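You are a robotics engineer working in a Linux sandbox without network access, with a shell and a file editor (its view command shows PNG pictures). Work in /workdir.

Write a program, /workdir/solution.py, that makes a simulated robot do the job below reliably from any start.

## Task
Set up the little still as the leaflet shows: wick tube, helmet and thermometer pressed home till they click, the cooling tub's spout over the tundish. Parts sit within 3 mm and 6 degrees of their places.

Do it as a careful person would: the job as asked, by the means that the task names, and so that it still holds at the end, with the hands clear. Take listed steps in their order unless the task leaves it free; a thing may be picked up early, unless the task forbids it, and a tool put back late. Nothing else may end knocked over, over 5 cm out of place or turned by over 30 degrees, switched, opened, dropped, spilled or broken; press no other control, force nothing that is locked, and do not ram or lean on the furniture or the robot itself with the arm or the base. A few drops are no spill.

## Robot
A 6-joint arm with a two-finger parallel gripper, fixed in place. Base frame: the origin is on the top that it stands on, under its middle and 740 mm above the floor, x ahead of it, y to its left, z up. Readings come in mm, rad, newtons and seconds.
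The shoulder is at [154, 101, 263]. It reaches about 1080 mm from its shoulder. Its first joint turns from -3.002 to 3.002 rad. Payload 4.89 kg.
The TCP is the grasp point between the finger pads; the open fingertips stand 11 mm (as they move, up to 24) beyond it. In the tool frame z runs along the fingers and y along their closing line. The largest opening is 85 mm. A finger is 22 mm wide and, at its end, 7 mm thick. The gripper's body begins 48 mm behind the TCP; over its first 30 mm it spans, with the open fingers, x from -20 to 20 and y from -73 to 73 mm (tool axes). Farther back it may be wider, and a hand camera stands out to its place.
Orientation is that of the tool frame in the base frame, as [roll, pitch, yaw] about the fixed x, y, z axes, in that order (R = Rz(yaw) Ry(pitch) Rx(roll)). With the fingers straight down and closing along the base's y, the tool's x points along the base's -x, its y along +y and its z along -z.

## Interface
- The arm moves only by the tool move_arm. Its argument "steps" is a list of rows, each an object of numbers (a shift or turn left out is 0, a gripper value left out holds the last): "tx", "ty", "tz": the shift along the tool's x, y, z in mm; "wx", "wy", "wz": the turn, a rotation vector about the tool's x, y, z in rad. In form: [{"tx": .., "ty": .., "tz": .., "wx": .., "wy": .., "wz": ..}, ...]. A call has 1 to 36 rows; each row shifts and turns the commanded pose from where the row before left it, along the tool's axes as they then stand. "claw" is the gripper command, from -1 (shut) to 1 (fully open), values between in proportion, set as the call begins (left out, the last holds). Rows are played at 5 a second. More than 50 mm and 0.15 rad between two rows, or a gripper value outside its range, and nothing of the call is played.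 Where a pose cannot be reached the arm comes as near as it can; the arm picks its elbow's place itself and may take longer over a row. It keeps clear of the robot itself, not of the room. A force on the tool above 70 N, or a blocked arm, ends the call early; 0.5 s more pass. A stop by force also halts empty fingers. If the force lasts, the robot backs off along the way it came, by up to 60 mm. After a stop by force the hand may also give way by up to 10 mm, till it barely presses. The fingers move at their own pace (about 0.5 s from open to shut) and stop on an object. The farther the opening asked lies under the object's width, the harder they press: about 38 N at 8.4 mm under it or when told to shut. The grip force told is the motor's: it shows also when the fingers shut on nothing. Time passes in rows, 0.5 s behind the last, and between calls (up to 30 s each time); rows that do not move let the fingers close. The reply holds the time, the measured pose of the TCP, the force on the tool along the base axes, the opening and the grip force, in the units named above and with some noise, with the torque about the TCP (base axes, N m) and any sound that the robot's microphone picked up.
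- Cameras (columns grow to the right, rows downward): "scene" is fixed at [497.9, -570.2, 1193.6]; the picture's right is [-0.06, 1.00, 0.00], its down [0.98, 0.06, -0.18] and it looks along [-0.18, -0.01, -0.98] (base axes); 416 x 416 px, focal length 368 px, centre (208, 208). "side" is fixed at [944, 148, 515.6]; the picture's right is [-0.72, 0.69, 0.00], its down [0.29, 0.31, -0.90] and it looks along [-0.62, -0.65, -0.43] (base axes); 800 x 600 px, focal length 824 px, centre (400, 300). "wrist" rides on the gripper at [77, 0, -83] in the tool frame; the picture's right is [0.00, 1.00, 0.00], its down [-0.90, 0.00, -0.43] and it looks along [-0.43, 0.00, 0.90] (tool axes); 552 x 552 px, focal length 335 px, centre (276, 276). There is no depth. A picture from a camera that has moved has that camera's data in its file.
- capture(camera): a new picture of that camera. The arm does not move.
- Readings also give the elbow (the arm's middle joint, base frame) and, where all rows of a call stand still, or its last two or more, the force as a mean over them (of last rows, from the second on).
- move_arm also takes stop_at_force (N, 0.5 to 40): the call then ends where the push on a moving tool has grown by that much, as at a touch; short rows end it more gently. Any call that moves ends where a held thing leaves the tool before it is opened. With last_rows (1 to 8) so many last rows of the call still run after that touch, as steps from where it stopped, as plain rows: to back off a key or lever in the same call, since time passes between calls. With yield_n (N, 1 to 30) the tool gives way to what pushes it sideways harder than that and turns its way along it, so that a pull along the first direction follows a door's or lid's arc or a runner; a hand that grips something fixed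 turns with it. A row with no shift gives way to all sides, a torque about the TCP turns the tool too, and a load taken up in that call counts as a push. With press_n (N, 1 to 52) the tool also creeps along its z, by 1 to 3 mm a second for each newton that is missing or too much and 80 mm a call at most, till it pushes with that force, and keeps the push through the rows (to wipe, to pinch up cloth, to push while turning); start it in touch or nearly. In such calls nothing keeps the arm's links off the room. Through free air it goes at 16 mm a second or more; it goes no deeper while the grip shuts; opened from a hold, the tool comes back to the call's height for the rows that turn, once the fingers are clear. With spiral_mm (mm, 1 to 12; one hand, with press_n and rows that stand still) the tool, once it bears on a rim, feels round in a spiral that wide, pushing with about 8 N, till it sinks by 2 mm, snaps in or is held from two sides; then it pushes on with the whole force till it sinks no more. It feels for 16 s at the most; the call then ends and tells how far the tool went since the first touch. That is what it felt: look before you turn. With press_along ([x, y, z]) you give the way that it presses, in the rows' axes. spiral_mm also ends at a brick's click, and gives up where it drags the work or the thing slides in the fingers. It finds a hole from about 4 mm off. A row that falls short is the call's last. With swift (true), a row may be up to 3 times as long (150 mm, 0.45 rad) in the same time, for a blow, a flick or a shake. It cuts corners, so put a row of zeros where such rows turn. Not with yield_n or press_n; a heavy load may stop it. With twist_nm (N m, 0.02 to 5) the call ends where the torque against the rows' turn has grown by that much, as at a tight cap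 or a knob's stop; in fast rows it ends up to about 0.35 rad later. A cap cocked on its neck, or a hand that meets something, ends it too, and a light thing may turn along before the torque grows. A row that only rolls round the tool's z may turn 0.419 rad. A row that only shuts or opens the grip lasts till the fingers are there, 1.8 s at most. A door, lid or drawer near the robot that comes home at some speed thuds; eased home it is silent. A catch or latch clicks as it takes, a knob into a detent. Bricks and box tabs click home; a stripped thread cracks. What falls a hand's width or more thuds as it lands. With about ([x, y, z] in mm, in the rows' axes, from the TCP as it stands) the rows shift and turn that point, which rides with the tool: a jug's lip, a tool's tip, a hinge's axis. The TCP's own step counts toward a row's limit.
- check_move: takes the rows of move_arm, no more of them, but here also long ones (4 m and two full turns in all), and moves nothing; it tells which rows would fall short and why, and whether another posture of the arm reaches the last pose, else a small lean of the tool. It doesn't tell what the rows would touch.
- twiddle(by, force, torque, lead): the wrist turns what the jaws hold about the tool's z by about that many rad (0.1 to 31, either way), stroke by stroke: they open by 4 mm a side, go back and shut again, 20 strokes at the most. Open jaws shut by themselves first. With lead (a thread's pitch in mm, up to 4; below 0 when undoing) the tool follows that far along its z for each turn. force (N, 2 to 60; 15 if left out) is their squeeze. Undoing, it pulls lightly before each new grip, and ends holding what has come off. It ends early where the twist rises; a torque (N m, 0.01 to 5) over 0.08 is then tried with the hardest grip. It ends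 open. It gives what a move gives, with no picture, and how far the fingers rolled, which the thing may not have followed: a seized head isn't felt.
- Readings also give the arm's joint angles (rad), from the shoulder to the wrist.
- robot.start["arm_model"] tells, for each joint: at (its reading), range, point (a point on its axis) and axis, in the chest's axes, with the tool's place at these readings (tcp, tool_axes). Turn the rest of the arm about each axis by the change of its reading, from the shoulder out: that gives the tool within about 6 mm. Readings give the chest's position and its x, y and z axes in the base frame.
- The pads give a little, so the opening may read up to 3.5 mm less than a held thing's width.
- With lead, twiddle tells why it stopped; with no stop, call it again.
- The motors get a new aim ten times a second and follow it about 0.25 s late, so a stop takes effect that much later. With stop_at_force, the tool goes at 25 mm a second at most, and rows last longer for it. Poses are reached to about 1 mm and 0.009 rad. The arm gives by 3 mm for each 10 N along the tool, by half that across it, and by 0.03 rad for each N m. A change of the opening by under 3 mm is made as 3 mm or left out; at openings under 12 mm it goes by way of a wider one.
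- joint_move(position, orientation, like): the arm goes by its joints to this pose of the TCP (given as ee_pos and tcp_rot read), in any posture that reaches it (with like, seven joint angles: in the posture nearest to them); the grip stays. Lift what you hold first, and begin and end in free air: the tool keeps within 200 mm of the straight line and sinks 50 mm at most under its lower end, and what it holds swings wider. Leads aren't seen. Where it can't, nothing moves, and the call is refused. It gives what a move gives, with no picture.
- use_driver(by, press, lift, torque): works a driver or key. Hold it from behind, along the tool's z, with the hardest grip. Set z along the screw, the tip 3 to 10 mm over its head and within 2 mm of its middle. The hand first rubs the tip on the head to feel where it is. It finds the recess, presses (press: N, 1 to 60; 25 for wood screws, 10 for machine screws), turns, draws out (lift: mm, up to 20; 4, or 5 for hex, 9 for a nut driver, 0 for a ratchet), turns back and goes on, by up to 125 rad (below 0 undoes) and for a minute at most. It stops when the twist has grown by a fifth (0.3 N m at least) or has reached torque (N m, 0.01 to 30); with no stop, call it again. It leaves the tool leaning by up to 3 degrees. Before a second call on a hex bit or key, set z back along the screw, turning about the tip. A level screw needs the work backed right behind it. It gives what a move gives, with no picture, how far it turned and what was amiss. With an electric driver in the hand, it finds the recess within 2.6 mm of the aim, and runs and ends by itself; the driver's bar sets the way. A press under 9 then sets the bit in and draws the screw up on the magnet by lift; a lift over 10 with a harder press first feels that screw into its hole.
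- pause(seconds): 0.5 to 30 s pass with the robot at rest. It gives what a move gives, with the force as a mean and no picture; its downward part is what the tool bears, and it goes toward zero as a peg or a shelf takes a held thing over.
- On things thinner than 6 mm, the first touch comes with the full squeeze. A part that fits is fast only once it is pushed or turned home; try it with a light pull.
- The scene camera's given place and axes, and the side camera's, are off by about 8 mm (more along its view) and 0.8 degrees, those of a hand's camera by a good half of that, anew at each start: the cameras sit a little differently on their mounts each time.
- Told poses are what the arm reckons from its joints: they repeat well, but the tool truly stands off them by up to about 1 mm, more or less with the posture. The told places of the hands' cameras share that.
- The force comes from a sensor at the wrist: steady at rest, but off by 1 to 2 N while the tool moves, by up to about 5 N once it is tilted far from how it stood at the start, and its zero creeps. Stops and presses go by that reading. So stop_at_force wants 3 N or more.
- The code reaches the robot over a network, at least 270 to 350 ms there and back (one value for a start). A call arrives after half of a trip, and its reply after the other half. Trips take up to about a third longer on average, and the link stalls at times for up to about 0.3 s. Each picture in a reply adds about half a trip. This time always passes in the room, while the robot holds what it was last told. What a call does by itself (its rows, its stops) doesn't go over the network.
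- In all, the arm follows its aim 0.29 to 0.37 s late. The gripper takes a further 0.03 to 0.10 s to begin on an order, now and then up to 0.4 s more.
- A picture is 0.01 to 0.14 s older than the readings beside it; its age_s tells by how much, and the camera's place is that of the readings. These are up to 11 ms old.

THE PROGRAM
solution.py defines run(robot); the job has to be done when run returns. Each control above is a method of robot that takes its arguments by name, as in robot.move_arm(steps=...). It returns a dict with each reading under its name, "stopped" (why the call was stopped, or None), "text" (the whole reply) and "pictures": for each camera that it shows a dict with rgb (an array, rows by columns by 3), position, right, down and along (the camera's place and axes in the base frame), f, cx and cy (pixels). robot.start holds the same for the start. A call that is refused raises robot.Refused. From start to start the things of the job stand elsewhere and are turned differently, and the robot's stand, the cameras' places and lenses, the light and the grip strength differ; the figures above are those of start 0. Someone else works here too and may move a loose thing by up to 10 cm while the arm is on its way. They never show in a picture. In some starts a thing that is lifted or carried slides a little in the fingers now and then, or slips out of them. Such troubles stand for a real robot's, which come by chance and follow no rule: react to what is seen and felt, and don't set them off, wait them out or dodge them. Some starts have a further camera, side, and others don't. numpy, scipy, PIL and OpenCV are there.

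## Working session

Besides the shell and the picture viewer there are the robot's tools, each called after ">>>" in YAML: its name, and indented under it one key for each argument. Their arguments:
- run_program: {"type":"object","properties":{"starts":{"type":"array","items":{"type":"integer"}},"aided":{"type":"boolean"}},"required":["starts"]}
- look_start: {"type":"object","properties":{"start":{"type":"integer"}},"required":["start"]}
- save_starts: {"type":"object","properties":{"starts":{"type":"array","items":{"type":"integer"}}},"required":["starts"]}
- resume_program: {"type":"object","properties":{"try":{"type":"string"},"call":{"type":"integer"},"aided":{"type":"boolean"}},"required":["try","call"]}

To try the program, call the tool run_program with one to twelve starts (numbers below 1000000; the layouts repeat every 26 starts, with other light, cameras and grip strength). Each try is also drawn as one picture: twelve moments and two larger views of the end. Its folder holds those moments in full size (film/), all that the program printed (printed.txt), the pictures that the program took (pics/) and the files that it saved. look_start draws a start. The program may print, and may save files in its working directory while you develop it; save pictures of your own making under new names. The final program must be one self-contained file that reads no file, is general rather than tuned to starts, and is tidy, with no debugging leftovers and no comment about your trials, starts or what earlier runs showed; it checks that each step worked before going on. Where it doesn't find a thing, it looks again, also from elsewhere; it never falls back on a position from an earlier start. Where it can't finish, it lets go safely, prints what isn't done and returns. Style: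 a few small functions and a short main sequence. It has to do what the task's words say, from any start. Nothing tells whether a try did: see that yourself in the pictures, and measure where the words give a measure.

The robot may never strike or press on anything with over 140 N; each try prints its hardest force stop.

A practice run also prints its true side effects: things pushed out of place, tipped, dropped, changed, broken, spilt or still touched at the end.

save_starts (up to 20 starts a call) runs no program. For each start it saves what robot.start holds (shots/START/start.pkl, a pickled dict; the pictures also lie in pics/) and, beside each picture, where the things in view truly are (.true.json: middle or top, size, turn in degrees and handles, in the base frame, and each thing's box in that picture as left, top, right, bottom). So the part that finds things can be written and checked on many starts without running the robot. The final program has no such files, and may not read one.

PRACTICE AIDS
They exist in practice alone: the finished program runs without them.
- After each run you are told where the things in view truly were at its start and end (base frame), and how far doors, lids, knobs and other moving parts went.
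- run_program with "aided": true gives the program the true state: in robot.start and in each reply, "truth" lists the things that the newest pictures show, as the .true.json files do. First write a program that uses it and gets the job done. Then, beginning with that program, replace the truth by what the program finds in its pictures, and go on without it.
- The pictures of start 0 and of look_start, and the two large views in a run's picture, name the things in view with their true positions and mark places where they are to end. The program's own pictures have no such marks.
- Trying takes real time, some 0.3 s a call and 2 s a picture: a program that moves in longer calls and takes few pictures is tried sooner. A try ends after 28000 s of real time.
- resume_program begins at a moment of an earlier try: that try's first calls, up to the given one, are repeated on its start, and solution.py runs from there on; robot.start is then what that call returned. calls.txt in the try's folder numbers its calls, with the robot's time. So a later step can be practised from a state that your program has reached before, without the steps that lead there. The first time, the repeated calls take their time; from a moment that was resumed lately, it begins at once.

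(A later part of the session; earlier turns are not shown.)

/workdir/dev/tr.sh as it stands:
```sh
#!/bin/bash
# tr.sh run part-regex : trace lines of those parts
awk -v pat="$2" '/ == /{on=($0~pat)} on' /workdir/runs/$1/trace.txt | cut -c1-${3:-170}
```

```bash
cd /workdir && cat src/h_move.py && diff -r dev/src_040 src | head -400
```

```text
# ---------------------------------------------------------------- moving

ROWS = 36       # in one call


class Arm:
    """The robot, what it holds, and the things that it knows of."""

    def __init__(self, robot, things):
        self.robot, self.reply, self.things = robot, robot.start, things
        self.opening = WIDE
        self.load = self.in_hand = self.plan = None
        self.mount, self.wood = np.eye(4), None
        self.floor = -np.inf        # the tool stays above this while things are unaccounted for
        self.shunned = []           # tool poses that did not work out
        self.trail = []             # and those that it has set out from
        self.heard = ""

    @property
    def tool(self):
        return frame(self.reply["ee_pos"], Rotation.from_euler("xyz", self.reply["tcp_rot"]).as_rotvec())

    @property
    def force(self):
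        return np.array(self.reply["wrist_force"])

    @property
    def clicked(self):
        """Whether something has snapped home and not popped out again."""
        return max(self.heard.rfind("snap"), self.heard.rfind("click")) > self.heard.rfind("pop")

    @property
    def missing(self):
        return [thing for thing in self.things if thing.base and thing.pose is None]

    @property
    def loose(self):
        return [thing for thing in self.others() if thing.base and not thing.seated]

    def others(self, *left_out):
        return [thing for thing in self.things if thing.pose is not None and thing not in left_out]

    def room(self, tool):
        """The least gap round the arm and its load at a tool pose."""
        things = self.others(self.load)
        gap = min(body_gaps(tool, self.opening, things).min(), tool[2, 3] - self.floor + MARGIN)
        if self.load and gap > 0:
            gap = min(gap, gaps(load_balls(self.load.shape, tool @ self.in_hand), things).min())
        return gap

    def awkwardness(self, tool):
        cost = posture_cost(tool, np.delete(self.reply["joint angles"], 2))
        if cost < np.inf:
            cost += sum(5 * np.exp(-np.dot(apart(tool, failed), (1 / 60, 2))) for failed in self.shunned)
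        return cost

    def play(self, poses, **options):
        """Plays the steps between the poses; tells why they stopped early, if they did."""
        steps = [(*(inverse(a) @ b)[:3, 3], *turn_between(a, b)) for a, b in zip(poses, poses[1:])]
        rows = [dict(zip(("tx", "ty", "tz", "wx", "wy", "wz"), map(float, step))) for step in steps]
        for first in range(0, len(rows), ROWS):
            try:
                self.reply = self.robot.move_arm(steps=rows[first:first + ROWS], **options)
            except self.robot.Refused as refusal:
                raise Trouble(f"a move was refused: {refusal}") from refusal
            self.heard += str(self.reply.get("heard", ""))
            if self.load:
                self.load.pose = self.tool @ self.in_hand
                if self.reply["gripper_width"] < self.opening - 5:
                    self.load.lose()
                    self.load = None
                    raise Trouble("it slipped out of the fingers")
            if self.reply["stopped"]:
                break
        return self.reply["stopped"]

    def follow(self, way):
        """Runs along a way, easing in and out."""
        count = int(1.6 * strides(way, 30 if self.load else 44)) + 1
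        poses = [way(s) for s in (1 - np.cos(np.linspace(0, np.pi, count + 1))) / 2]
        for leg in (poses[first:first + ROWS + 1] for first in range(0, count, ROWS)):
            if stopped := self.play(leg):
                raise Trouble(f"the arm was stopped: {stopped}")
            if differ(self.tool, leg[-1], 15, 0.1):
                raise Trouble("the arm has fallen short")

    def shift(self, offset):
        self.follow(straight(self.tool, frame(offset) @ self.tool))

    def settle(self, goal, within=0.3):
        """Takes out what is left between the tool and its goal."""
        for _ in range(4):
            distance, angle = apart(self.tool, goal)
            if distance < within and angle < within / 100:
                return
            if distance > 40:
                break
            self.follow(straight(self.tool, goal))
        if apart(self.tool, goal)[0] > within + 1.5:
            raise Trouble("the arm does not get there")

    def route_to(self, goal):
        """A route to a pose, if need be back along the way that the tool has come."""
        route, here = [], self.tool
        earlier = [pose for pose in self.trail[-6:] if self.room(pose) >= MARGIN]
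        while not (onward := find_route(here, goal, self.room)):
            if not earlier:
                raise Trouble("there is no free way")
            if back := find_route(here, via := earlier.pop(), self.room):
                route, here = route + back, via
        return route + onward

    def travel(self, goal, within=3.0):
        route = self.route_to(goal)
        self.trail.append(self.tool)
        for way in route:
            if strides(way, 1) > 1:
                self.follow(way)
        self.settle(goal, within)

    def rise_to(self, height):
        with suppress(Trouble):
            if self.tool[2, 3] < height:
                self.travel(raised(self.tool, height - self.tool[2, 3]))

    def feel(self, goal, force, step=3.0):
        """Goes straight to the goal, stopping at a touch; tells whether there was one."""
        way = straight(self.tool, goal)
        return self.play([way(s) for s in np.linspace(0, 1, strides(way, step) + 1)], stop_at_force=force)

    def jaws(self, opening):
        self.opening = min(opening, WIDE)
        self.play([np.eye(4)] * 4, claw=2 * self.opening / WIDE - 1)

    def approach(self, tool, opening):
        """Goes to where the hand faces a pose with the jaws this far open; they are no wider on the way."""
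        self.jaws(min(self.opening, opening))
        self.travel(backed(tool, HOVER), 1)
        self.jaws(opening)

    def grip(self, part, width):
        """Shuts the jaws on a part that stands between them."""
        self.jaws(0)
        self.opening = self.reply["gripper_width"]
        if abs(self.opening - width) > 4.5:
            raise Trouble("the jaws did not take it")
        self.hold(part, part.pose)

    def hold(self, part, pose):
        """Notes how a part sits in the hand."""
        self.load, self.in_hand, part.pose = part, inverse(self.tool) @ pose, pose

    def release(self):
        """Opens the jaws a little, if they are shut on something, and draws them back."""
        self.load = None
        if self.reply["grip_force"] > 5:
            self.jaws(self.opening + PLAY)
        if self.room(backed(self.tool, HOVER)) > min(self.room(self.tool), 2):
            self.follow(straight(self.tool, backed(self.tool, HOVER)))

    def look(self):
        picture = self.robot.capture(camera="wrist")["pictures"]["wrist"]
        return View(picture, self.mount, self.reply["gripper_width"], self.wood)

    def look_at(self, point, distance, earlier=(), slope=1.13, side=None, subject=None):
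        """A view of a point from a free spot, away from the earlier ones, and not past other things."""
        options, costs, others = [], [], self.others(subject)
        sights = [unit(point - view.pose[:3, 3]) for view in earlier]
        for turn, rise, farther in itertools.product(all_round(20), (1.5, 1.3, 1.13, 0.95, 0.8), (0, 35, 90)):
            camera = backed(frame(point) @ spin(turn) @ pitch(-rise - np.pi / 2) @ spin(-np.pi / 2), distance + farther)
            alike = sum(np.exp(-np.linalg.norm(camera[:3, 2] - sight) / 0.3) for sight in sights)
            aside = 0 if side is None else 3 * abs(wrap(turn - side))
            options.append(camera @ inverse(LENS))
            costs.append(self.awkwardness(options[-1]) + 8 * abs(rise - slope) + 12 * alike + aside + farther / 12)

        def drawback(tool, _):
            if self.room(tool) < MARGIN + 4 or body_gaps(tool, 20, self.others()).min() < MARGIN:
                return np.inf
            return 10 * hidden(point + grid(8, 8, 8).reshape(-1, 3), (tool @ LENS)[:3, 3], others).mean()

        tool, _ = cheapest(options, costs, drawback, np.inf)
        if tool is None:
            raise Trouble("there is no spot to look from")
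        self.travel(tool, 10)
        return self.look()

    def look_round(self, point, distance, count, subject=None, views=()):
        """Views of a point from several sides, added to those that there are."""
        views = list(views)
        while len(views) < count:
            views.append(self.look_at(point, distance, views, subject=subject))
        return views


diff -r dev/src_040/c_parts.py src/c_parts.py
211a212,216
> def head_grips():
>     """Grips on the swan neck's head, closing along its span: these can stand it up from lying flat."""
>     return [waist(height, 15, 5, turn) for height in (51.5, 53.5) for turn in (-np.pi / 2, np.pi / 2)]
> 
> 
226c231
<     pipe = Thing("swan neck", pipe_shape(), bend_grips(), helmet, (0, 0, 51.5), 18, 6,
---
>     pipe = Thing("swan neck", pipe_shape(), bend_grips() + head_grips(), helmet, (0, 0, 51.5), 18, 6,
diff -r dev/src_040/e_find.py src/e_find.py
241c241,242
<         trial = fit(shape, trial, views, TWISTS, others, (4, 3, 2, 1.5, 1), 250, (3, 3, 10, 1, 1, 1))
---
>         spans = np.geomspace(max(4, 3 * size), 1, 5 + int(size))
>         trial = fit(shape, trial, views, TWISTS, others, spans, 250, (3, 3, 10, 1, 1, 1))
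diff -r dev/src_040/g_plan.py src/g_plan.py
261,262c261,262
< def sweep(start, goal, detour):
<     """The way that turns all joints evenly, but swings the arm aside by `detour` halfway."""
---
> def sweep(start, goal):
>     """The way that turns all joints evenly."""
264c264,272
<     return lambda s: spin(detour * np.sin(np.pi * s)) @ arm_chain(first + s * (last - first))[0]
---
>     return lambda s: arm_chain(first + s * (last - first))[0]
> 
> 
> def detours(start, goal):
>     """Pairs of sweeps that meet where the arm has swung aside: halfway, at first or at last."""
>     for swing, share in itertools.product((0.4, -0.4, 0.8, -0.8, 1.2, -1.2), (0.5, 0, 1)):
>         via = nudged(sweep(start, goal)(share), np.r_[0, 0, 0, swing * UP], SHOULDER)
>         if arm_joints(via) is not None:
>             yield sweep(start, via), sweep(via, goal)
312,314c320,321
<     for (detour, extra), (up, down) in itertools.product(((0, 9), (0, -1), (0.4, -1), (-0.4, -1)), pairs):
<         across = sweep(up[-1], down[-1], detour)
<         if is_clear(across, room, MARGIN + extra):
---
>     for extra, (up, down) in itertools.product((9, -1), pairs):
>         if is_clear(across := sweep(up[-1], down[-1]), room, MARGIN + extra):
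315a323,326
>     for up, down in pairs[::-10]:
>         for ways in detours(up[-1], down[-1]):
>             if all(is_clear(way, room, MARGIN - 1) for way in ways):
>                 return [through(up), *ways, through(down[::-1])]
323c334
<     way, rise = sweep(start, goal, 0), goal[2, 3] - start[2, 3]
---
>     way, rise = sweep(start, goal), goal[2, 3] - start[2, 3]
diff -r dev/src_040/h_move.py src/h_move.py
15a16
>         self.trail = []             # and those that it has set out from
100a102,112
>     def route_to(self, goal):
>         """A route to a pose, if need be back along the way that the tool has come."""
>         route, here = [], self.tool
>         earlier = [pose for pose in self.trail[-6:] if self.room(pose) >= MARGIN]
>         while not (onward := find_route(here, goal, self.room)):
>             if not earlier:
>                 raise Trouble("there is no free way")
>             if back := find_route(here, via := earlier.pop(), self.room):
>                 route, here = route + back, via
>         return route + onward
> 
102,104c114,115
<         route = find_route(self.tool, goal, self.room)
<         if route is None:
<             raise Trouble("there is no free way")
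---
>         route = self.route_to(goal)
>         self.trail.append(self.tool)
diff -r dev/src_040/i_look.py src/i_look.py
227a228,229
>         if agreement(part.shape, part.pose, views, others)[0] < 0.45:
>             part.pose = jogged(part.shape, part.pose, views, others, 4, 0.1)
diff -r dev/src_040/j_job.py src/j_job.py
113c113
< def lower(arm, part, drop):
---
> def lower(arm, part, drop, slack):
119c119
<         if arm.tool[2, 3] - drop[2, 3] > part.slack:
---
>         if arm.tool[2, 3] - drop[2, 3] > slack:
121c121
<     return arm.tool[2, 3] - drop[2, 3] <= part.slack
---
>     return arm.tool[2, 3] - drop[2, 3] <= slack
142c142
< def seat(arm, part, drop):
---
> def seat(arm, part, drop, slack):
145c145
<     entered = lower(arm, part, drop)
---
>     entered = lower(arm, part, drop, slack)
171c171
<     for _ in range(3):
---
>     for trust in (3.5 * part.base.wobbly, 0, 0):    # a spiral may cock it in a base that can lean, so that comes last
173c173
<         if seat(arm, part, drop):
---
>         if seat(arm, part, drop, part.slack + trust):
274c274
<     if arm.clicked if part.clicks else off < 1 + 0.05 * part.tries:
---
>     if arm.clicked if part.clicks else off < 1 + 0.05 * min(part.tries, 10):
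370c370
<         if part.tries == 14:
---
>         if part.tries == 20:
```

```bash
cd /workdir && dev/tr.sh 048_start4002 thermometer 220 | head -90; sed -n 205,236p src/c_parts.py
```

```text
#533 == thermometer 1310.0 try 0 err [-0.1 -0.4  0. ] tilt 0.0/0
#533   plan_move cost 4.7 w 28 lift 14 lean 30/30 at [  40.  -330.8   31. ]
#538   locate 0.58 moved [-1.2 -0.9  0. ] err [-1.3 -1.3  0. ] tilt 0.0/0
#543   locate 0.83 moved [1.  0.9 0. ] err [-0.3 -0.4  0. ] tilt 0.0/0
#549   locate 0.81 moved [-0.6 -0.2  0. ] err [-0.9  0.4  0. ] tilt 0.0/0
#550   take width 27.1 F [ 1.2  0.9 -0.9]
#554   jogged 0.02 -> 0.84 tilt 5 -> 22 at [ 343.  -343.1   33.3]
#554   jogged 0.21 -> 0.85 tilt 11 -> 22 at [ 343.3 -343.8   33. ]
#554   held_pose (transit) 0.02->0.85 d 9.3 a 60.3 err [2.3 0.2 1. ] tilt 21.8/4
#554   carry False calls 4 27s 10s
#562   carry True calls 8 37s
#563   held_pose 0.41->0.78 d 0.8 a 0.0 err [ 2.4 -0.7 -0.7] tilt 0.3/18
#563   sighted swan neck [-0.  0.] + [0. 0.]
#568   lower True [-0.1  0.6 10.2] F [ 0.  -0.3  1.7]
#576    MOVE thermometer:follow<shift<press<seat<put<move_home [] wrist_force: [4.7, -0.3, 16.8] | gripper_width: 27.1 | heard: pop
#577    MOVE thermometer:follow<shift<press<seat<put<move_home [] wrist_force: [4.3, -1.1, 20.4] | gripper_width: 27.1 | heard: snap
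#577   press clicked True sank [  2.2  -1.8 -11.1] calls 9 F [ 2.3 -2.4 20.7]
#582   seat True [ 1.7 -1.1 -0.6] F [ 0.4 -1.2  4.8]
#583    MOVE thermometer:jaws<release<put<move_home ['claw'] wrist_force: [2.0, 1.2, 0.2] | gripper_width: 40.1 | heard: thud, thud, thud, thud
#584    MOVE thermometer:follow<release<put<move_home [] wrist_force: [1.3, 1.0, -0.1] | gripper_width: 40.1 | heard: thud, thud, thud, thud
#585    TRUTH MOVED worm [289.0, -470.0, 138.0] [286.0, -469.0, 138.0] 4
#585    TRUTH MOVED pipe [290.0, -550.0, 206.0] [284.0, -550.0, 206.0] 7
#588   misfit thermometer inf score -0.05 crown [ 1.7 -1.1 -0.5] err [-2105.3  -969.    977.5] tilt 0.1/90
#588   sighted thermometer [0. 0.] + [-0.1  0. ]
#588 PRINT thermometer: in place
#595   misfit tundish 0.28 score 0.73 crown [ 0.5 -0.1  0.8] err [-0.  -0.3  0.4] tilt 0.1/0
#595   recheck 
#599   misfit swan neck 2.16 score 0.54 crown [-6.5 -0.6 -0.2] err [-0.9 -1.1  1.1] tilt 6.6/7 yaw -0.4
#607   straighten 
#609    TRUTH MOVED pipe [284.0, -550.0, 206.0] [289.0, -549.0, 206.0] 0
#611   misfit swan neck 0.62 score 0.62 crown [-1.5 -1.1 -1.1] err [-0.3 -2.3  0.6] tilt 1.7/0 yaw 0.3
#611   sighted swan neck [0. 0.] + [0.2 0. ]
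#612 END 1510.7 391.468508567
def bend_grips():
    """Grips along the swan neck's tube."""
    places = ((62, 42.2, 0, 0), (44, 41.5, -0.07, 0.3), (80, 38.3, 0.217, 0.5), (120, 29.5, 0.217, 3))
    return [(frame((x, 0, z), (0, slope, 0)) @ spin(flip) @ frame(turn=(roll, 0, 0)) @ pitch(np.pi / 2), 8.8, drawback)
            for x, z, slope, drawback in places for flip in (0, np.pi) for roll in all_round(90 if slope else 180)]


def head_grips():
    """Grips on the swan neck's head, closing along its span: these can stand it up from lying flat."""
    return [waist(height, 15, 5, turn) for height in (51.5, 53.5) for turn in (-np.pi / 2, np.pi / 2)]


def still_parts(board):
    """The parts in the leaflet's order."""
    spout_in_sight = [waist(54, 58, 1.5 + 1.5 * np.cos(turn), turn) for turn in all_round(15)]
    burner = Thing("burner", burner_shape(), [waist(14, 44), ends(31)], board, (*BURNER_RING[:2], 16), 6)
    wick = Thing("wick tube", wick_shape(), [waist(9.8, 16), ends(19)], burner, (0, 0, 26), 5, clicks=True)
    trivet = Thing("trivet", trivet_shape(), ring_grips(), board, (*BURNER_RING[:2], 16), 9, fold=3)
    boiler = Thing("boiler", boiler_shape(), [waist(66, 56), waist(3, 72, 12)], trivet, (0, 0, 64), 6)
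    sieve = Thing("sieve", sieve_shape(), [waist(26, 12), waist(1.5, 44, 8)], boiler, (0, 0, 54), 18)
    helmet = Thing("helmet", helmet_shape(), [waist(62, 20), waist(24, 59, 2)], boiler, (0, 0, 62), 23, 6, clicks=True)
    flask = Thing("flask", flask_shape(), [waist(19, 36), ends(44)], board, (*FLASK_RING[:2], 16), 6)
    tundish = Thing("tundish", tundish_shape(), [waist(26, 30)], flask, (0, 0, 30), 14, wobbly=True)
    tub = Thing("tub", tub_shape(), spout_in_sight, board, (*PEDESTAL[:2], 92), 7,
                fold=1, facing=-np.pi / 2, motley=True)
    worm = Thing("worm", worm_shape(), [waist(75, 20.4), waist(33, 42, 2)], tub, (0, 0, 4), 65, wobbly=True)
    pipe = Thing("swan neck", pipe_shape(), bend_grips() + head_grips(), helmet, (0, 0, 51.5), 18, 6,
                 fold=1, bridges_to=worm, wobbly=True)
    thermometer = Thing("thermometer", thermometer_shape(), [waist(19, 28)], pipe, (0, 0, 46.5), 11, 9.5, clicks=True)
    return [burner, wick, trivet, boiler, sieve, helmet, flask, tundish, tub, worm, pipe, thermometer]
```

```bash
cd /workdir && dev/tr.sh 048_start5003 thermometer 220 | head -70
```

```text
#522 == thermometer 1197.9 try 0 err [0.4 2.7 0. ] tilt 0.0/0
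#522   plan_move cost 4.8 w 28 lift 14 lean 30/30 at [ 416.9 -418.3   33.6]
#527   locate 1.02 moved [-1.8 -1.2  0. ] err [-1.3  1.5  0. ] tilt 0.0/0
#533   locate 0.89 moved [ 0.2 -0.3  0. ] err [-1.1  1.1  0. ] tilt 0.0/0
#539   locate 0.82 moved [0.  0.4 0. ] err [-1.1  0.5  0. ] tilt 0.0/0
#540   take width 27.6 F [0.8 1.3 0.3]
#547   carry True calls 7 36s
#548   held_pose 0.42->0.83 d 1.0 a 0.0 err [ 0.7  1.2 -1. ] tilt 0.5/1
#548   sighted swan neck [ 0.1 -0.2] + [-0.  0.]
#553   lower True [-0.6  0.  10.3] F [0.1 0.8 1. ]
#567   press clicked False sank [  0.3   0.5 -17.5] calls 14 F [-0.2  0.  27.8]
#574   seat True [-0.2  0.8 -7.2] F [-0.5  0.2  4.7]
#595   press clicked False sank [ 0.3 -0.8 -0.3] calls 11 F [ 0.4  3.4 53.4]
#601    MOVE thermometer:follow<shift<push_home<move_home [] wrist_force: [0.5, 0.7, 0.0] | gripper_width: 0.0 | heard: thud, thud
#602   push_home 
#605   misfit thermometer inf score -0.03 crown [-0.1  0.6 -7.2] err [ 300.5 -345.   235.8] tilt 0.2/48
#605 PRINT thermometer: it does not sit right
#606   let_go 
#617   find_nearby thermometer err [ 300.5 -345.   235.8] tilt 0.2/48
#622   misfit swan neck 0.34 score 0.54 crown [0.6 0.1 0.7] err [0.1 3.7 1.3] tilt 1.1/0 yaw 0.1
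#628   misfit tundish 0.30 score 0.68 crown [0.4 0.8 0.4] err [-0.6  2.1 -0. ] tilt 0.7/1
#628   recheck 
#636   jogged 0.03 -> 0.03 tilt 90 -> 90 at [ 309.3 -429.7   30. ]
#636   jogged 0.03 -> 0.03 tilt 90 -> 90 at [ 309.3 -429.7   30. ] 26s
#636   study thermometer none 34s
#642   jogged 0.01 -> 0.09 tilt 0 -> 104 at [ 285.3 -470.   248.8] 14s
#642   find_in_seat thermometer none 15s
#654   jogged 0.32 -> 0.32 tilt 48 -> 48 at [ 128.3 -457.3    9. ]
#654   identify found [] missing ['thermometer']
#654   jogged 0.35 -> 0.46 tilt 48 -> 38 at [ 128.  -565.     7.5]
#654   identify found [] missing ['thermometer'] 8s
#654   jogged 0.35 -> 0.46 tilt 48 -> 38 at [ 128.  -565.     7.5]
#654   identify found [] missing ['thermometer']
#663   identify found [] missing ['thermometer']
#672   identify found [] missing ['thermometer']
#683   identify found [] missing ['thermometer']
#695   identify found [] missing ['thermometer']
#706   jogged 0.16 -> 0.16 tilt 49 -> 49 at [ 231.3 -278.1    9.2]
#706   identify found [] missing ['thermometer']
#706   find_nearby thermometer none 68s
#728   survey 10
#728   identify found [('thermometer', 0.51)] missing []
#728   find_anywhere 
#728   search thermometer err [134.3 148.9   3. ] tilt 0.0/48 89s
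#732   misfit swan neck 0.96 score 0.63 crown [ 1.  -2.7 -0.3] err [-0.2  1.2  1. ] tilt 0.4/0 yaw -0.1
#737   misfit tundish 0.27 score 0.67 crown [0.4 0.7 0.3] err [-0.6  2.  -0.1] tilt 0.8/1
#737   recheck 
#737   study thermometer err [134.3 148.9   3. ] tilt 0.0/48
#737 == thermometer 1792.0 try 2 err [134.3 148.9   3. ] tilt 0.0/48
#737   plan_move None
#737   plan_regrip None
#737   push_free TROUBLE there is no way to take hold of it
#737 PRINT thermometer: there is no way to take hold of it
#738   let_go 
#742   find_nearby TROUBLE the arm has fallen short
#746   misfit swan neck 0.91 score 0.61 crown [ 0.5 -2.7 -1.5] err [-0.5  1.5  0.1] tilt 0.7/0 yaw -0.1
#752   misfit tundish 0.29 score 0.67 crown [0.4 0.8 0.4] err [-0.6  2.  -0. ] tilt 0.9/1
#752   recheck 
#752   study thermometer err [134.3 148.9   3. ] tilt 0.0/48
#752 == thermometer 1841.0 try 3 err [134.3 148.9   3. ] tilt 0.0/48
#752   plan_move None
#752   plan_regrip None
#752   push_free TROUBLE there is no way to take hold of it
#752 PRINT thermometer: there is no way to take hold of it
#753   let_go 
#757   find_nearby TROUBLE the arm has fallen short
#761   misfit swan neck 0.90 score 0.60 crown [ 0.6 -2.6 -0.7] err [-0.5  1.3  0.5] tilt 0.4/0 yaw -0.0
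#767   misfit tundish 0.30 score 0.68 crown [0.5 0.8 0.3] err [-0.6  2.  -0.1] tilt 0.9/1
#767   recheck 
#767   study thermometer err [134.3 148.9   3. ] tilt 0.0/48
```

```bash
cd /workdir; cat dev/see.py; cat dev/world.py; grep -n "def thermometer_shape" -A 14 src/c_parts.py; grep -n "def pipe_shape" -A 22 src/c_parts.py; sed -n '/#549 /,/#564 /p' runs/048_start4002/trace.txt | cut -c1-200
```

```text
# see.py run/start pattern [cols size] : sheet of the logged pictures whose tag matches
exec(open('/workdir/dev/bundle.py').read())
import re
def getlog(r): return pickle.load(open(glob.glob(f'/workdir/runs/{r}/log.pkl')[0],'rb'))
def viewof(l,mount=None): return View(dec(l[1]),l[4]['mount'] if mount is None else mount,l[2]['gripper_width'],l[4]['wood'])
if __name__=='__main__':
    L=getlog(sys.argv[1]); ims=[]; cols=int(sys.argv[3]) if len(sys.argv)>3 else 3; size=int(sys.argv[4]) if len(sys.argv)>4 else 552
    for l in L:
        tag=f"#{l[4]['n']} {l[0]}"
        if re.search(sys.argv[2],tag): ims.append(label(cv2.resize(np.ascontiguousarray(dec(l[1])['rgb'][...,::-1]),(size,size),interpolation=cv2.INTER_AREA),tag[:60]))
    print(len(ims)); sheet('see',ims[:24],cols)
exec(open('/workdir/dev/see.py').read().split("if __name__")[0])
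np.set_printoptions(precision=1,suppress=True,linewidth=200,legacy='1.25')
board, rack = Thing("base board", board_shape(), top=16, seated=True), Thing("rack", rack_shape(), top=8, holder=True)
leaflet, wall = Thing("leaflet", leaflet_shape()), Thing("wall", wall_shape()); leaflet.motley=leaflet.printed=True
parts=still_parts(board); stand=Thing("stand", stand_shape(), pose=np.eye(4))
T=[*parts,board,rack,leaflet,wall,stand]; P={t.name:t for t in T}
def at(L,n):
    l=next(l for l in L if l[4]['n']==n)
    for t in T: t.pose=l[4]['poses'][t.name]
    return l
def armat(l):
    class R: start=l[2]
    a=Arm(R,T); a.mount,a.wood=l[4]['mount'],l[4]['wood']; return a
def tru(l,p): return next((t for t in l[3] or [] if t['name'].split()[-1]=={'wick tube':'tube','swan neck':'pipe','base board':'board'}.get(p.name,p.name)),None)
116:def thermometer_shape():
117-    return Shape(lathe([(0, 0), (1.4, 0), (2, 0.8), (2, 11), (14, 14), (14, 24), (0, 24)], PALE, step=0.6))
118-
119-
120-@dataclass(eq=False)
121-class Thing:
122-    """Something on the table; for a part, also how it is held and where it belongs."""
123-    name: str
124-    shape: Shape
125-    grips: list = ()            # (pose whose y is the closing line, width, drawback)
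126-    base: "Thing" = None        # what it is put on
127-    seat: tuple = (0, 0, 0)     # where its foot belongs, in the base's frame
128-    entry: float = 0.0          # how deep it sinks into its seat
129-    slack: float = 3.0          # if it first bears higher over its seat than this, it is on a rim
130-    fold: int = ROUND           # in how many turns about its axis it fits
109:def pipe_shape():
110-    head = lathe([(0, 0), (3.5, 0), (4.3, 1), (4.3, 32.5), (7.5, 32.5), (7.5, 57.5), (4, 57.5), (2.5, 55.8),
111-                  (2.5, 46.5), (0, 46.5)], [COPPER] * 3 + [BRASS] * 6)
112-    bend = [(6, 0, 38.8), (60, 0, 42.7), (150.8, 0, 22.7), (156.5, 0, 18.5), (160, 0, 10.8), (160, 0, -31.5)]
113-    return Shape(head, tube(bend, 4.35, COPPER))
114-
115-
116-def thermometer_shape():
117-    return Shape(lathe([(0, 0), (1.4, 0), (2, 0.8), (2, 11), (14, 14), (14, 24), (0, 24)], PALE, step=0.6))
118-
119-
120-@dataclass(eq=False)
121-class Thing:
122-    """Something on the table; for a part, also how it is held and where it belongs."""
123-    name: str
124-    shape: Shape
125-    grips: list = ()            # (pose whose y is the closing line, width, drawback)
126-    base: "Thing" = None        # what it is put on
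127-    seat: tuple = (0, 0, 0)     # where its foot belongs, in the base's frame
128-    entry: float = 0.0          # how deep it sinks into its seat
129-    slack: float = 3.0          # if it first bears higher over its seat than this, it is on a rim
130-    fold: int = ROUND           # in how many turns about its axis it fits
131-    facing: float = 0.0         # its turn on its base
#549   locate 0.81 moved [-0.6 -0.2  0. ] err [-0.9  0.4  0. ] tilt 0.0/0
#550   take width 27.1 F [ 1.2  0.9 -0.9]
#554   jogged 0.02 -> 0.84 tilt 5 -> 22 at [ 343.  -343.1   33.3]
#554   jogged 0.21 -> 0.85 tilt 11 -> 22 at [ 343.3 -343.8   33. ]
#554   held_pose (transit) 0.02->0.85 d 9.3 a 60.3 err [2.3 0.2 1. ] tilt 21.8/4
#554   carry False calls 4 27s 10s
#562   carry True calls 8 37s
#563   held_pose 0.41->0.78 d 0.8 a 0.0 err [ 2.4 -0.7 -0.7] tilt 0.3/18
#563   sighted swan neck [-0.  0.] + [0. 0.]
#568   lower True [-0.1  0.6 10.2] F [ 0.  -0.3  1.7]
#576    MOVE thermometer:follow<shift<press<seat<put<move_home [] wrist_force: [4.7, -0.3, 16.8] | gripper_width: 27.1 | heard: pop
#577    MOVE thermometer:follow<shift<press<seat<put<move_home [] wrist_force: [4.3, -1.1, 20.4] | gripper_width: 27.1 | heard: snap
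#577   press clicked True sank [  2.2  -1.8 -11.1] calls 9 F [ 2.3 -2.4 20.7]
#582   seat True [ 1.7 -1.1 -0.6] F [ 0.4 -1.2  4.8]
#583    MOVE thermometer:jaws<release<put<move_home ['claw'] wrist_force: [2.0, 1.2, 0.2] | gripper_width: 40.1 | heard: thud, thud, thud, thud
#584    MOVE thermometer:follow<release<put<move_home [] wrist_force: [1.3, 1.0, -0.1] | gripper_width: 40.1 | heard: thud, thud, thud, thud
#585    TRUTH MOVED worm [289.0, -470.0, 138.0] [286.0, -469.0, 138.0] 4
#585    TRUTH MOVED pipe [290.0, -550.0, 206.0] [284.0, -550.0, 206.0] 7
#588   misfit thermometer inf score -0.05 crown [ 1.7 -1.1 -0.5] err [-2105.3  -969.    977.5] tilt 0.1/90
#588   sighted thermometer [0. 0.] + [-0.1  0. ]
#588 PRINT thermometer: in place
#595   misfit tundish 0.28 score 0.73 crown [ 0.5 -0.1  0.8] err [-0.  -0.3  0.4] tilt 0.1/0
#595   recheck 
#599   misfit swan neck 2.16 score 0.54 crown [-6.5 -0.6 -0.2] err [-0.9 -1.1  1.1] tilt 6.6/7 yaw -0.4
#607   straighten 
#609    TRUTH MOVED pipe [284.0, -550.0, 206.0] [289.0, -549.0, 206.0] 0
#611   misfit swan neck 0.62 score 0.62 crown [-1.5 -1.1 -1.1] err [-0.3 -2.3  0.6] tilt 1.7/0 yaw 0.3
#611   sighted swan neck [0. 0.] + [0.2 0. ]
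#612 END 1510.7 391.468508567
```

```bash
cd /workdir && for f in runs/0{39,40,42,44,48}_start*/trace.txt; do r=$(basename $(dirname $f)); awk -v r=$r '/== thermometer/{on=1} on && /(lower|press clicked|misfit thermometer|heard)/{s=s" | "$0} END{print r, s}' $f | sed -E 's/#[0-9]+ +//g; s/MOVE thermometer:([a-z]+)<[a-z<_]* \[[^]]*\] wrist_force: \[[^]]*\] \| gripper_width: [0-9.]+ \|/\1/g; s/ +/ /g' | cut -c1-330; done
```

```text
039_start181 | lower True [ 0.9 -0.4 9. ] F [-0.2 0.8 2.8] | follow heard: snap | press clicked True sank [-0.1 0.6 -9.9] calls 10 F [-1.3 -0.9 27.3] | misfit thermometer 0.43 score 0.81 crown [ 0.4 -0.1 0.3] err [-1.6 0.7 0.3] tilt 1.7/0
039_start182 | lower True [ 0.3 -0.3 8.5] F [0.7 0.2 2.1] | follow heard: snap | press clicked True sank [ -0.3 0.4 -10.1] calls 9 F [ 0.9 1.1 21.2] | misfit thermometer 0.22 score 0.58 crown [ 0.1 -0.6 -0. ] err [-1. 0.3 -0. ] tilt 0.7/0
039_start183 | lower True [-0.5 0. 6. ] F [ 0.6 0. -0.8] | follow heard: snap | press clicked True sank [ 0.6 -0.7 -6.4] calls 5 F [-1. 1.1 10.7] | misfit thermometer 1.20 score 0.69 crown [-1.7 -0.6 0.1] err [-0.1 0.1 0.1] tilt 4.8/2
039_start184 | lower True [-0.2 0.4 6.9] F [-0.6 -0.7 -0.6] | follow heard: snap | press clicked True sank [-0.1 -0.3 -7.3] calls 8 F [-1.9 1.2 19.4] | misfit thermometer 0.50 score 0.88 crown [-0.3 0. 0.3] err [0.3 1.3 0.3] tilt 2.0/0
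039_start185 | lower True [-0.1 0.4 8.6] F [-0.2 -0.3 1.9] | follow heard: snap | press clicked True sank [-0.2 -0.1 -9.6] calls 9 F [ 1.3 0.1 21.3] | misfit thermometer 0.11 score 0.74 crown [-0.1 -0.2 -0.1] err [-0. 0.6 -0.1] tilt 0.4/0
039_start186 | lower True [0.2 0.3 9. ] F [-0.2 0.1 2. ] | follow heard: snap | press clicked True sank [-0.4 -0.2 -8.9] calls 7 F [-0.2 1.7 16. ] | misfit thermometer 0.15 score 0.68 crown [0.2 0.3 0.3] err [-0.2 -0.6 0.3] tilt 0.1/1
039_start187 | lower True [ 0.4 -0. 6.2] F [ 0. -0.5 -0.7] | follow heard: snap | press clicked True sank [ 0.1 0. -7.2] calls 7 F [ 0.7 0.1 17.8] | misfit thermometer 2.69 score 0.72 crown [-0.3 -0.6 0.9] err [1.9 1. 1.2] tilt 10.8/1
039_start189 | lower True [0.5 0.4 8.7] F [ 0.4 -0.6 2.2] | follow heard: snap | press clicked True sank [ 0.4 -1. -9.5] calls 10 F [ 0.4 1.3 26.2] | misfit thermometer 1.03 score 0.76 crown [-0.5 0.2 -1. ] err [-0.5 0.6 -0.9] tilt 4.1/1
039_start190 | lower True [ 0.3 -0.5 9. ] F [ 0.8 -0.1 2.1] | follow heard: snap | press clicked True sank [ 0.8 0. -8.4] calls 7 F [-0.6 1.5 17.1] | misfit thermometer 0.33 score 0.94 crown [-0.1 0.1 0.9] err [-0.3 -0.5 0.9] tilt 1.3/1
040_start188 | lower True [ 0.3 -0.1 7. ] F [-0.2 0.2 -0.5] | follow heard: snap | press clicked True sank [ 0. 0. -7.4] calls 7 F [-1. 0.2 17.2] | misfit thermometer 1.39 score 0.68 crown [-0.1 0.2 -0.2] err [ 1.8 1.5 -0.2] tilt 5.6/0
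040_start191 | lower True [-0. -0.3 8.1] F [0.6 0.7 2.2] | follow heard: snap | press clicked True sank [ 0.3 -0.2 -9. ] calls 7 F [-0.4 -2.2 16.3] | misfit thermometer 2.05 score 0.55 crown [-0.2 -0.6 0.8] err [1.1 1.6 0.9] tilt 8.2/0
040_start192 | lower True [0.4 0.2 6.9] F [ 0.3 -0.1 -0.3] | follow heard: snap | press clicked True sank [-0.1 -0.2 -7.3] calls 5 F [-0.2 -0.9 11.2] | misfit thermometer 0.34 score 0.74 crown [0. 0.8 0.1] err [-0.7 -0.1 0.1] tilt 1.4/1
040_start193 | lower True [ 0.2 -0.6 4.5] F [ 0.4 -0.2 0.3] | follow heard: snap | press clicked True sank [-0.4 0.3 -4.8] calls 4 F [ 1.3 -0.9 10.1] | misfit thermometer 0.41 score 0.84 crown [-0.7 -0.1 0.3] err [-0.7 -0.1 0.3] tilt 1.6/1
040_start194 | lower True [ 0.6 -0.1 8.7] F [-0.2 0.4 1.9] | follow heard: snap | press clicked True sank [-1. -0.8 -9.7] calls 9 F [ 0.4 1.2 24. ] | misfit thermometer 0.23 score 0.72 crown [ 0.6 0. -0.5] err [ 0.8 0.9 -0.5] tilt 0.7/1
040_start195 | lower True [0.2 0.2 7. ] F [ 0. -0.4 -0.7] | follow heard: snap | press clicked True sank [-0.6 -0.3 -7.1] calls 6 F [-0.6 1.5 13.9] | misfit thermometer 0.91 score 0.68 crown [-0.7 -0. 0.3] err [-0.2 -0.2 0.3] tilt 3.7/1
040_start196 | lower True [ 0.4 -0.7 8.6] F [-0.6 1. 2.8] | follow heard: snap | press clicked True sank [-0.4 0.4 -8.9] calls 7 F [-0.4 1.6 19.5] | misfit thermometer 1.58 score 0.77 crown [-0. -0.2 1.2] err [-0.7 0.4 1.2] tilt 6.3/1
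040_start197 | lower True [ 0.1 -0. 8.6] F [0.6 1.1 3. ] | follow heard: snap | press clicked True sank [ 0.3 0.2 -8.9] calls 8 F [-0.1 1.7 19.3] | misfit thermometer 0.20 score 0.73 crown [-0.3 0.1 0.3] err [ 0.6 -0.1 0.3] tilt 0.8/0
040_start198 | lower True [ 0. -0.1 6.2] F [-0.7 1.1 -1.3] | follow heard: snap | press clicked True sank [-0.6 -0.2 -6.7] calls 6 F [-0.5 1.4 12.9] | misfit thermometer 1.15 score 0.74 crown [-0.1 -0.3 -0.3] err [ 0.6 -0.9 -0.2] tilt 4.6/0
040_start199 | lower True [-0. -0.3 8.2] F [ 0. -0.4 2.3] | follow heard: snap | press clicked True sank [ 0.3 -0.2 -8.4] calls 7 F [-1.3 1.2 17. ] | misfit thermometer 0.14 score 0.63 crown [-0.2 0.2 0.2] err [-0. -0.5 0.2] tilt 0.5/1
040_start200 | lower True [-0. 0. 6.7] F [ 0.1 -0.1 0.3] | follow heard: snap | press clicked True sank [ 0.2 -0.4 -7. ] calls 7 F [-1.5 0.4 19. ] | misfit thermometer 0.14 score 0.73 crown [ 0. -0.4 -0.2] err [-1. 0.5 -0.2] tilt 0.6/0
040_start201 | lower True [-0.2 0.2 6.8] F [-0.3 -0.1 -0.3] | follow heard: snap | press clicked True sank [ 0.2 0.1 -7. ] calls 7 F [-1.2 0.4 18.1] | misfit thermometer 0.45 score 0.72 crown [-0.1 0.3 0.4] err [-0.9 0.4 0.4] tilt 1.8/1
042_start2000 | lower True [-0.2 0.7 7.9] F [-0.4 0.5 2.6] | follow heard: snap | press clicked True sank [ 0.8 -0.3 -8.2] calls 7 F [-1.3 1. 12.9] | misfit thermometer 0.64 score 0.93 crown [-0.2 0.1 0.2] err [-0.1 1.1 0.2] tilt 2.6/1
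042_start2001 
042_start2002 | lower True [ 0.2 -0.5 7.7] F [ 0.7 -0.6 -1.4] | follow heard: snap | press clicked True sank [ 0.5 -0.5 -7.4] calls 7 F [-0.3 1.1 14.9] | misfit thermometer 0.97 score 0.71 crown [-0.1 0.2 -0.4] err [ 0.2 0.6 -0.3] tilt 3.9/0
042_start2003 | lower lower True [-0.1 -0.3 8.8] F [-0.4 1.1 10.7] | follow heard: snap | press clicked True sank [ 0.3 0.3 -7.7] calls 6 F [ 0. 0.2 19.6] | misfit thermometer 0.41 score 0.88 crown [0.3 0.5 0.3] err [0.5 0.3 0.3] tilt 1.7/1
042_start2004 | lower True [-0.2 -0.7 8.3] F [ 0.2 -0.2 2.4] | follow heard: snap | press clicked True sank [ 1.1 0.7 -8.9] calls 8 F [-0.5 -0.3 19.3] | misfit thermometer 0.50 score 0.86 crown [-0.4 -0.2 0.6] err [-0.6 -0.9 0.6] tilt 2.0/1
042_start2005 | lower True [-0.3 0.5 8.5] F [ 0.5 -0.5 1.5] | follow heard: snap | press clicked True sank [ 0.2 -0.1 -9.8] calls 10 F [ 0. 0.9 25.4] | misfit thermometer 0.68 score 0.74 crown [-0.1 0.1 -0.5] err [ 0.7 -0.5 -0.5] tilt 2.7/0
042_start2006 | lower lower the tool went since the first touch: [2.0, -0.8, -2.2] | lower True [ 1.3 -1.5 7.7] F [-0.6 -1.7 8.5] | follow heard: snap | press clicked True sank [ 0.1 -1.4 -5.1] calls 5 F [-0.7 -1.5 20.3] | misfit thermometer 2.69 score 0.84 crown [1. 3. 1.2] err [ 0.4 -0.3 1.4] tilt 10.8/6
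042_start2007 | lower True [0.5 0. 6.7] F [-0.2 0.4 -0.3] | follow heard: snap | press clicked True sank [-0.3 0.4 -7. ] calls 6 F [-0.3 -1.4 13.7] | misfit thermometer 1.46 score 0.69 crown [ 0.3 0.3 -1. ] err [ 0.4 1.2 -0.9] tilt 5.9/1
042_start2008 | lower True [0.6 0.1 6.5] F [ 0. 0.2 -0.4] | follow heard: snap | press clicked True sank [-0.5 -0.3 -7.2] calls 7 F [-0.4 -0.3 17. ] | misfit thermometer 2.51 score 0.70 crown [-0.3 -0.1 0. ] err [1. 1.6 0.2] tilt 10.1/0
042_start2009 | lower True [-0.5 0.2 8. ] F [-0.2 1.5 1.7] | follow heard: snap | press clicked True sank [ 0.1 -0.2 -9.6] calls 9 F [-0.7 0.4 23. ] | misfit thermometer 1.80 score 0.61 crown [-0.6 -0.7 -1.5] err [-0.6 0.4 -1.4] tilt 7.2/0
042_start2010 | lower True [ 0.8 -0.4 8. ] F [0. 0.9 1.7] | follow heard: snap | press clicked True sank [ 0.8 0.3 -8.4] calls 7 F [-0.8 1.6 16.2] | misfit thermometer 0.41 score 0.97 crown [0. 0.3 0.5] err [0.8 0.2 0.5] tilt 1.7/1
042_start2011 | lower True [0.7 0.3 8.9] F [-0.4 0.4 2.8] | follow heard: snap | press clicked True sank [-0.4 -0.4 -9.8] calls 8 F [-0.4 0.9 18.4] | misfit thermometer 2.19 score 0.61 crown [ 0.1 -0.8 -1.4] err [ 1. 0.2 -1.2] tilt 8.8/1
044_start3000 | lower True [ 0.2 -0.2 8.6] F [-0.5 1. 2.2] | follow heard: snap | press clicked True sank [-0.3 0.4 -9.4] calls 8 F [-0.1 1.6 20.7] | misfit thermometer 0.25 score 0.75 crown [-0.2 -0.1 -0.1] err [-1.1 -0.8 -0.1] tilt 1.0/0
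044_start3001 | lower True [0.1 0.4 8.2] F [-1.1 0.5 2. ] | follow heard: snap | press clicked True sank [ 0. -0.5 -8.8] calls 7 F [-0.2 2. 18.6] | misfit thermometer 0.93 score 0.67 crown [ 0.2 0.2 -0.2] err [ 0.4 1.2 -0.1] tilt 3.7/1
044_start3002 | lower True [0.3 0.2 8.5] F [0.1 1.8 2.6] | follow heard: snap | press clicked True sank [-0.6 -0.3 -9.3] calls 9 F [ 0.3 1.5 22.4] | misfit thermometer 2.01 score 0.57 crown [-0.6 -0.2 0.1] err [0.6 0.6 0.2] tilt 8.1/0
044_start3003 | lower True [0.2 0.5 8.7] F [0.7 0.5 3.1] | follow heard: snap | press clicked True sank [ 0.6 0. -9.2] calls 10 F [-0.7 1.3 27.6] | misfit thermometer 0.48 score 0.82 crown [-1.2 -0.3 1.4] err [ 0.1 -1.2 1.4] tilt 1.1/1
044_start3004 | lower True [ 0.1 -0.1 6.8] F [ 0. 0.3 -1. ] | follow heard: snap | press clicked True sank [-0.4 -0.1 -6.9] calls 5 F [ 0.7 -0.7 10.4] | misfit thermometer 1.58 score 0.76 crown [0.4 0.2 1.4] err [-0.9 1.7 1.5] tilt 6.3/1
044_start3005 | lower True [0.4 0. 8.9] F [ 0.3 -0.1 1.7] | follow heard: snap | press clicked True sank [-0.5 -0.3 -9. ] calls 8 F [ 0.1 1.1 17.9] | misfit thermometer 0.51 score 0.72 crown [-0. -0.2 -0.3] err [ 0.1 -1.5 -0.3] tilt 2.1/1
044_start3006 | lower True [-0. -0.5 5.1] F [-0.7 0.2 0.1] | follow heard: snap | press clicked True sank [ 0.1 0.4 -5. ] calls 5 F [-1.3 0.6 12.1] | misfit thermometer 1.09 score 0.89 crown [ 0.1 -0. -0.7] err [ 0.5 1.6 -0.6] tilt 4.4/0
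044_start3007 | lower True [0.6 0. 8.5] F [-0.4 1.2 1.1] | follow heard: snap | press clicked True sank [-0.7 -0.6 -9.7] calls 9 F [ 1. 1. 23.8] | misfit thermometer 2.31 score 0.57 crown [-0.8 -0.3 -2.5] err [ 0.9 0.8 -2.3] tilt 9.3/0
044_start3008 | lower True [-0.1 0.5 8.1] F [0. 1.1 1.7] | follow heard: snap | press clicked True sank [-0.5 -0.5 -8.5] calls 6 F [ 0.5 -0.5 12.9] | misfit thermometer 0.20 score 0.77 crown [-0.3 0.3 -0.1] err [-0.4 1.1 -0.1] tilt 0.8/1
044_start3013 | lower True [-0.9 -0.5 9.2] F [-0.2 -1.2 1.6] | follow heard: snap | press clicked True sank [ 0.4 -0.2 -9.3] calls 7 F [-1.1 -0.8 20.7] | misfit thermometer 0.19 score 0.69 crown [0. 0.4 0.6] err [ 0.2 -0.3 0.6] tilt 0.5/1
044_start3020 | lower True [-0.5 -0.1 8.7] F [-0.6 0.8 1.7] | follow heard: snap | press clicked True sank [-1.7 0.3 -9.3] calls 8 F [-1. 1.5 19.8] | misfit thermometer 1.67 score 0.62 crown [0.9 0.4 1.1] err [ 0.9 -0.4 1.2] tilt 6.7/2
044_start3024 | lower True [0.8 0.8 7.8] F [-0.2 1.2 -1. ] | follow heard: snap | press clicked True sank [ 0.3 -0.2 -7.2] calls 6 F [-0.1 1.1 12.6] | misfit thermometer 0.43 score 0.93 crown [0.1 0.4 0.4] err [-0.1 -0.4 0.4] tilt 1.7/1
048_start1002 | lower True [-0.2 0.1 8.1] F [-0.2 0.6 1.7] | follow heard: snap | press clicked True sank [-0.4 -0.1 -8.3] calls 6 F [-0.9 0.3 13.8] | misfit thermometer 1.72 score 0.71 crown [ 0.1 -0.3 1.2] err [0.1 1.5 1.3] tilt 6.9/0
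048_start1021 | lower True [-0.2 -0.5 5. ] F [-0.3 1.1 1.2] | follow heard: snap | press clicked True sank [ 0.4 -0.1 -5.6] calls 5 F [-1.4 0.3 12.3] | misfit thermometer 1.90 score 0.61 crown [-1.3 -0.7 -1.8] err [-0.3 -0.4 -1.7] tilt 7.6/0
048_start4002 | lower True [-0.1 0.6 10.2] F [ 0. -0.3 1.7] | follow heard: pop | follow heard: snap | press clicked True sank [ 2.2 -1.8 -11.1] calls 9 F [ 2.3 -2.4 20.7] | jaws heard: thud, thud, thud, thud | follow heard: thud, thud, thud, thud | misfit thermometer inf score -0.05 crown [ 1.7 -1.1 -0.5] err [-2105.3 -969. 977
048_start4007 | lower True [ 0.2 -0.4 7.9] F [ 0.3 -0.2 1.7] | follow heard: snap | press clicked True sank [ 0.1 -0.5 -8.9] calls 8 F [ 0.6 1.9 18.3] | misfit thermometer 2.52 score 0.55 crown [-1.1 -1. -1.4] err [-0.3 -0.9 -1.2] tilt 10.1/1
048_start5000 | lower True [-0.5 -0.5 6.5] F [0.2 0.5 3. ] | press clicked False sank [ 0.2 0.1 -17.4] calls 14 F [-3. 0.9 31. ] | follow heard: snap | press clicked True sank [ 2. -0.1 -9.5] calls 9 F [ 5. 0. 22.1] | misfit thermometer 1.61 score 0.65 crown [2.6 0.2 0.7] err [-0. -1.3 0.8] tilt 6.4/7
048_start5001 | lower True [ 0.4 -0.8 7.5] F [ 0. -0.1 -0.2] | follow heard: snap | press clicked True sank [-0.6 0.3 -7.6] calls 6 F [-0.3 -0.6 12. ] | misfit thermometer 0.86 score 0.68 crown [-0.5 0.1 -0.4] err [-1. 1.4 -0.3] tilt 3.5/0
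048_start5002 | lower True [-0.2 0.2 8.4] F [-0.1 0.1 1.7] | follow heard: snap | press clicked True sank [-0.1 -0.2 -7.6] calls 7 F [ 0.2 0.9 12. ] | misfit thermometer 2.13 score 0.77 crown [-1.4 -0. -0.6] err [ 0.3 0.3 -0.5] tilt 8.5/0
048_start5003 | lower True [-0.6 0. 10.3] F [0.1 0.8 1. ] | press clicked False sank [ 0.3 0.5 -17.5] calls 14 F [-0.2 0. 27.8] | press clicked False sank [ 0.3 -0.8 -0.3] calls 11 F [ 0.4 3.4 53.4] | follow heard: thud, thud | misfit thermometer inf score -0.03 crown [-0.1 0.6 -7.2] err [ 300.5 -345. 235.8] tilt 0.2/48
048_start5004 | lower True [ 0.2 -0.1 6.8] F [ 0.4 0.8 -0.6] | follow heard: snap | press clicked True sank [ 0.2 0.2 -7.1] calls 7 F [-0.8 0.1 15.1] | misfit thermometer 0.15 score 0.59 crown [ 0.3 -0.1 0.2] err [-0.5 -0.6 0.2] tilt 0.6/0
048_start5005 | lower True [0.1 0.2 8.4] F [0.3 0.9 1.9] | follow heard: snap | press clicked True sank [ 1.1 -0.1 -8.8] calls 8 F [-1.3 1.5 18.2] | misfit thermometer 0.54 score 0.86 crown [-0.7 0.4 0.6] err [-0.7 0.1 0.6] tilt 2.2/1
048_start5006 | lower True [0.6 0.3 6.1] F [ 0. 0.5 -0.7] | follow heard: snap | press clicked True sank [-0.1 -0.1 -6.6] calls 5 F [ 0.1 -0.6 10.6] | misfit thermometer 0.25 score 0.85 crown [-0.2 0.1 0.4] err [-0.3 -0.6 0.4] tilt 1.0/0
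048_start5007 | lower True [0.6 0.2 8.2] F [ 0.3 -0.1 2.2] | follow heard: snap | press clicked True sank [-0.6 -0.9 -8.9] calls 8 F [-0.9 1.9 18.3] | misfit thermometer 2.10 score 0.69 crown [-1. -0.2 0.2] err [-0.5 1. 0.3] tilt 8.4/1
```

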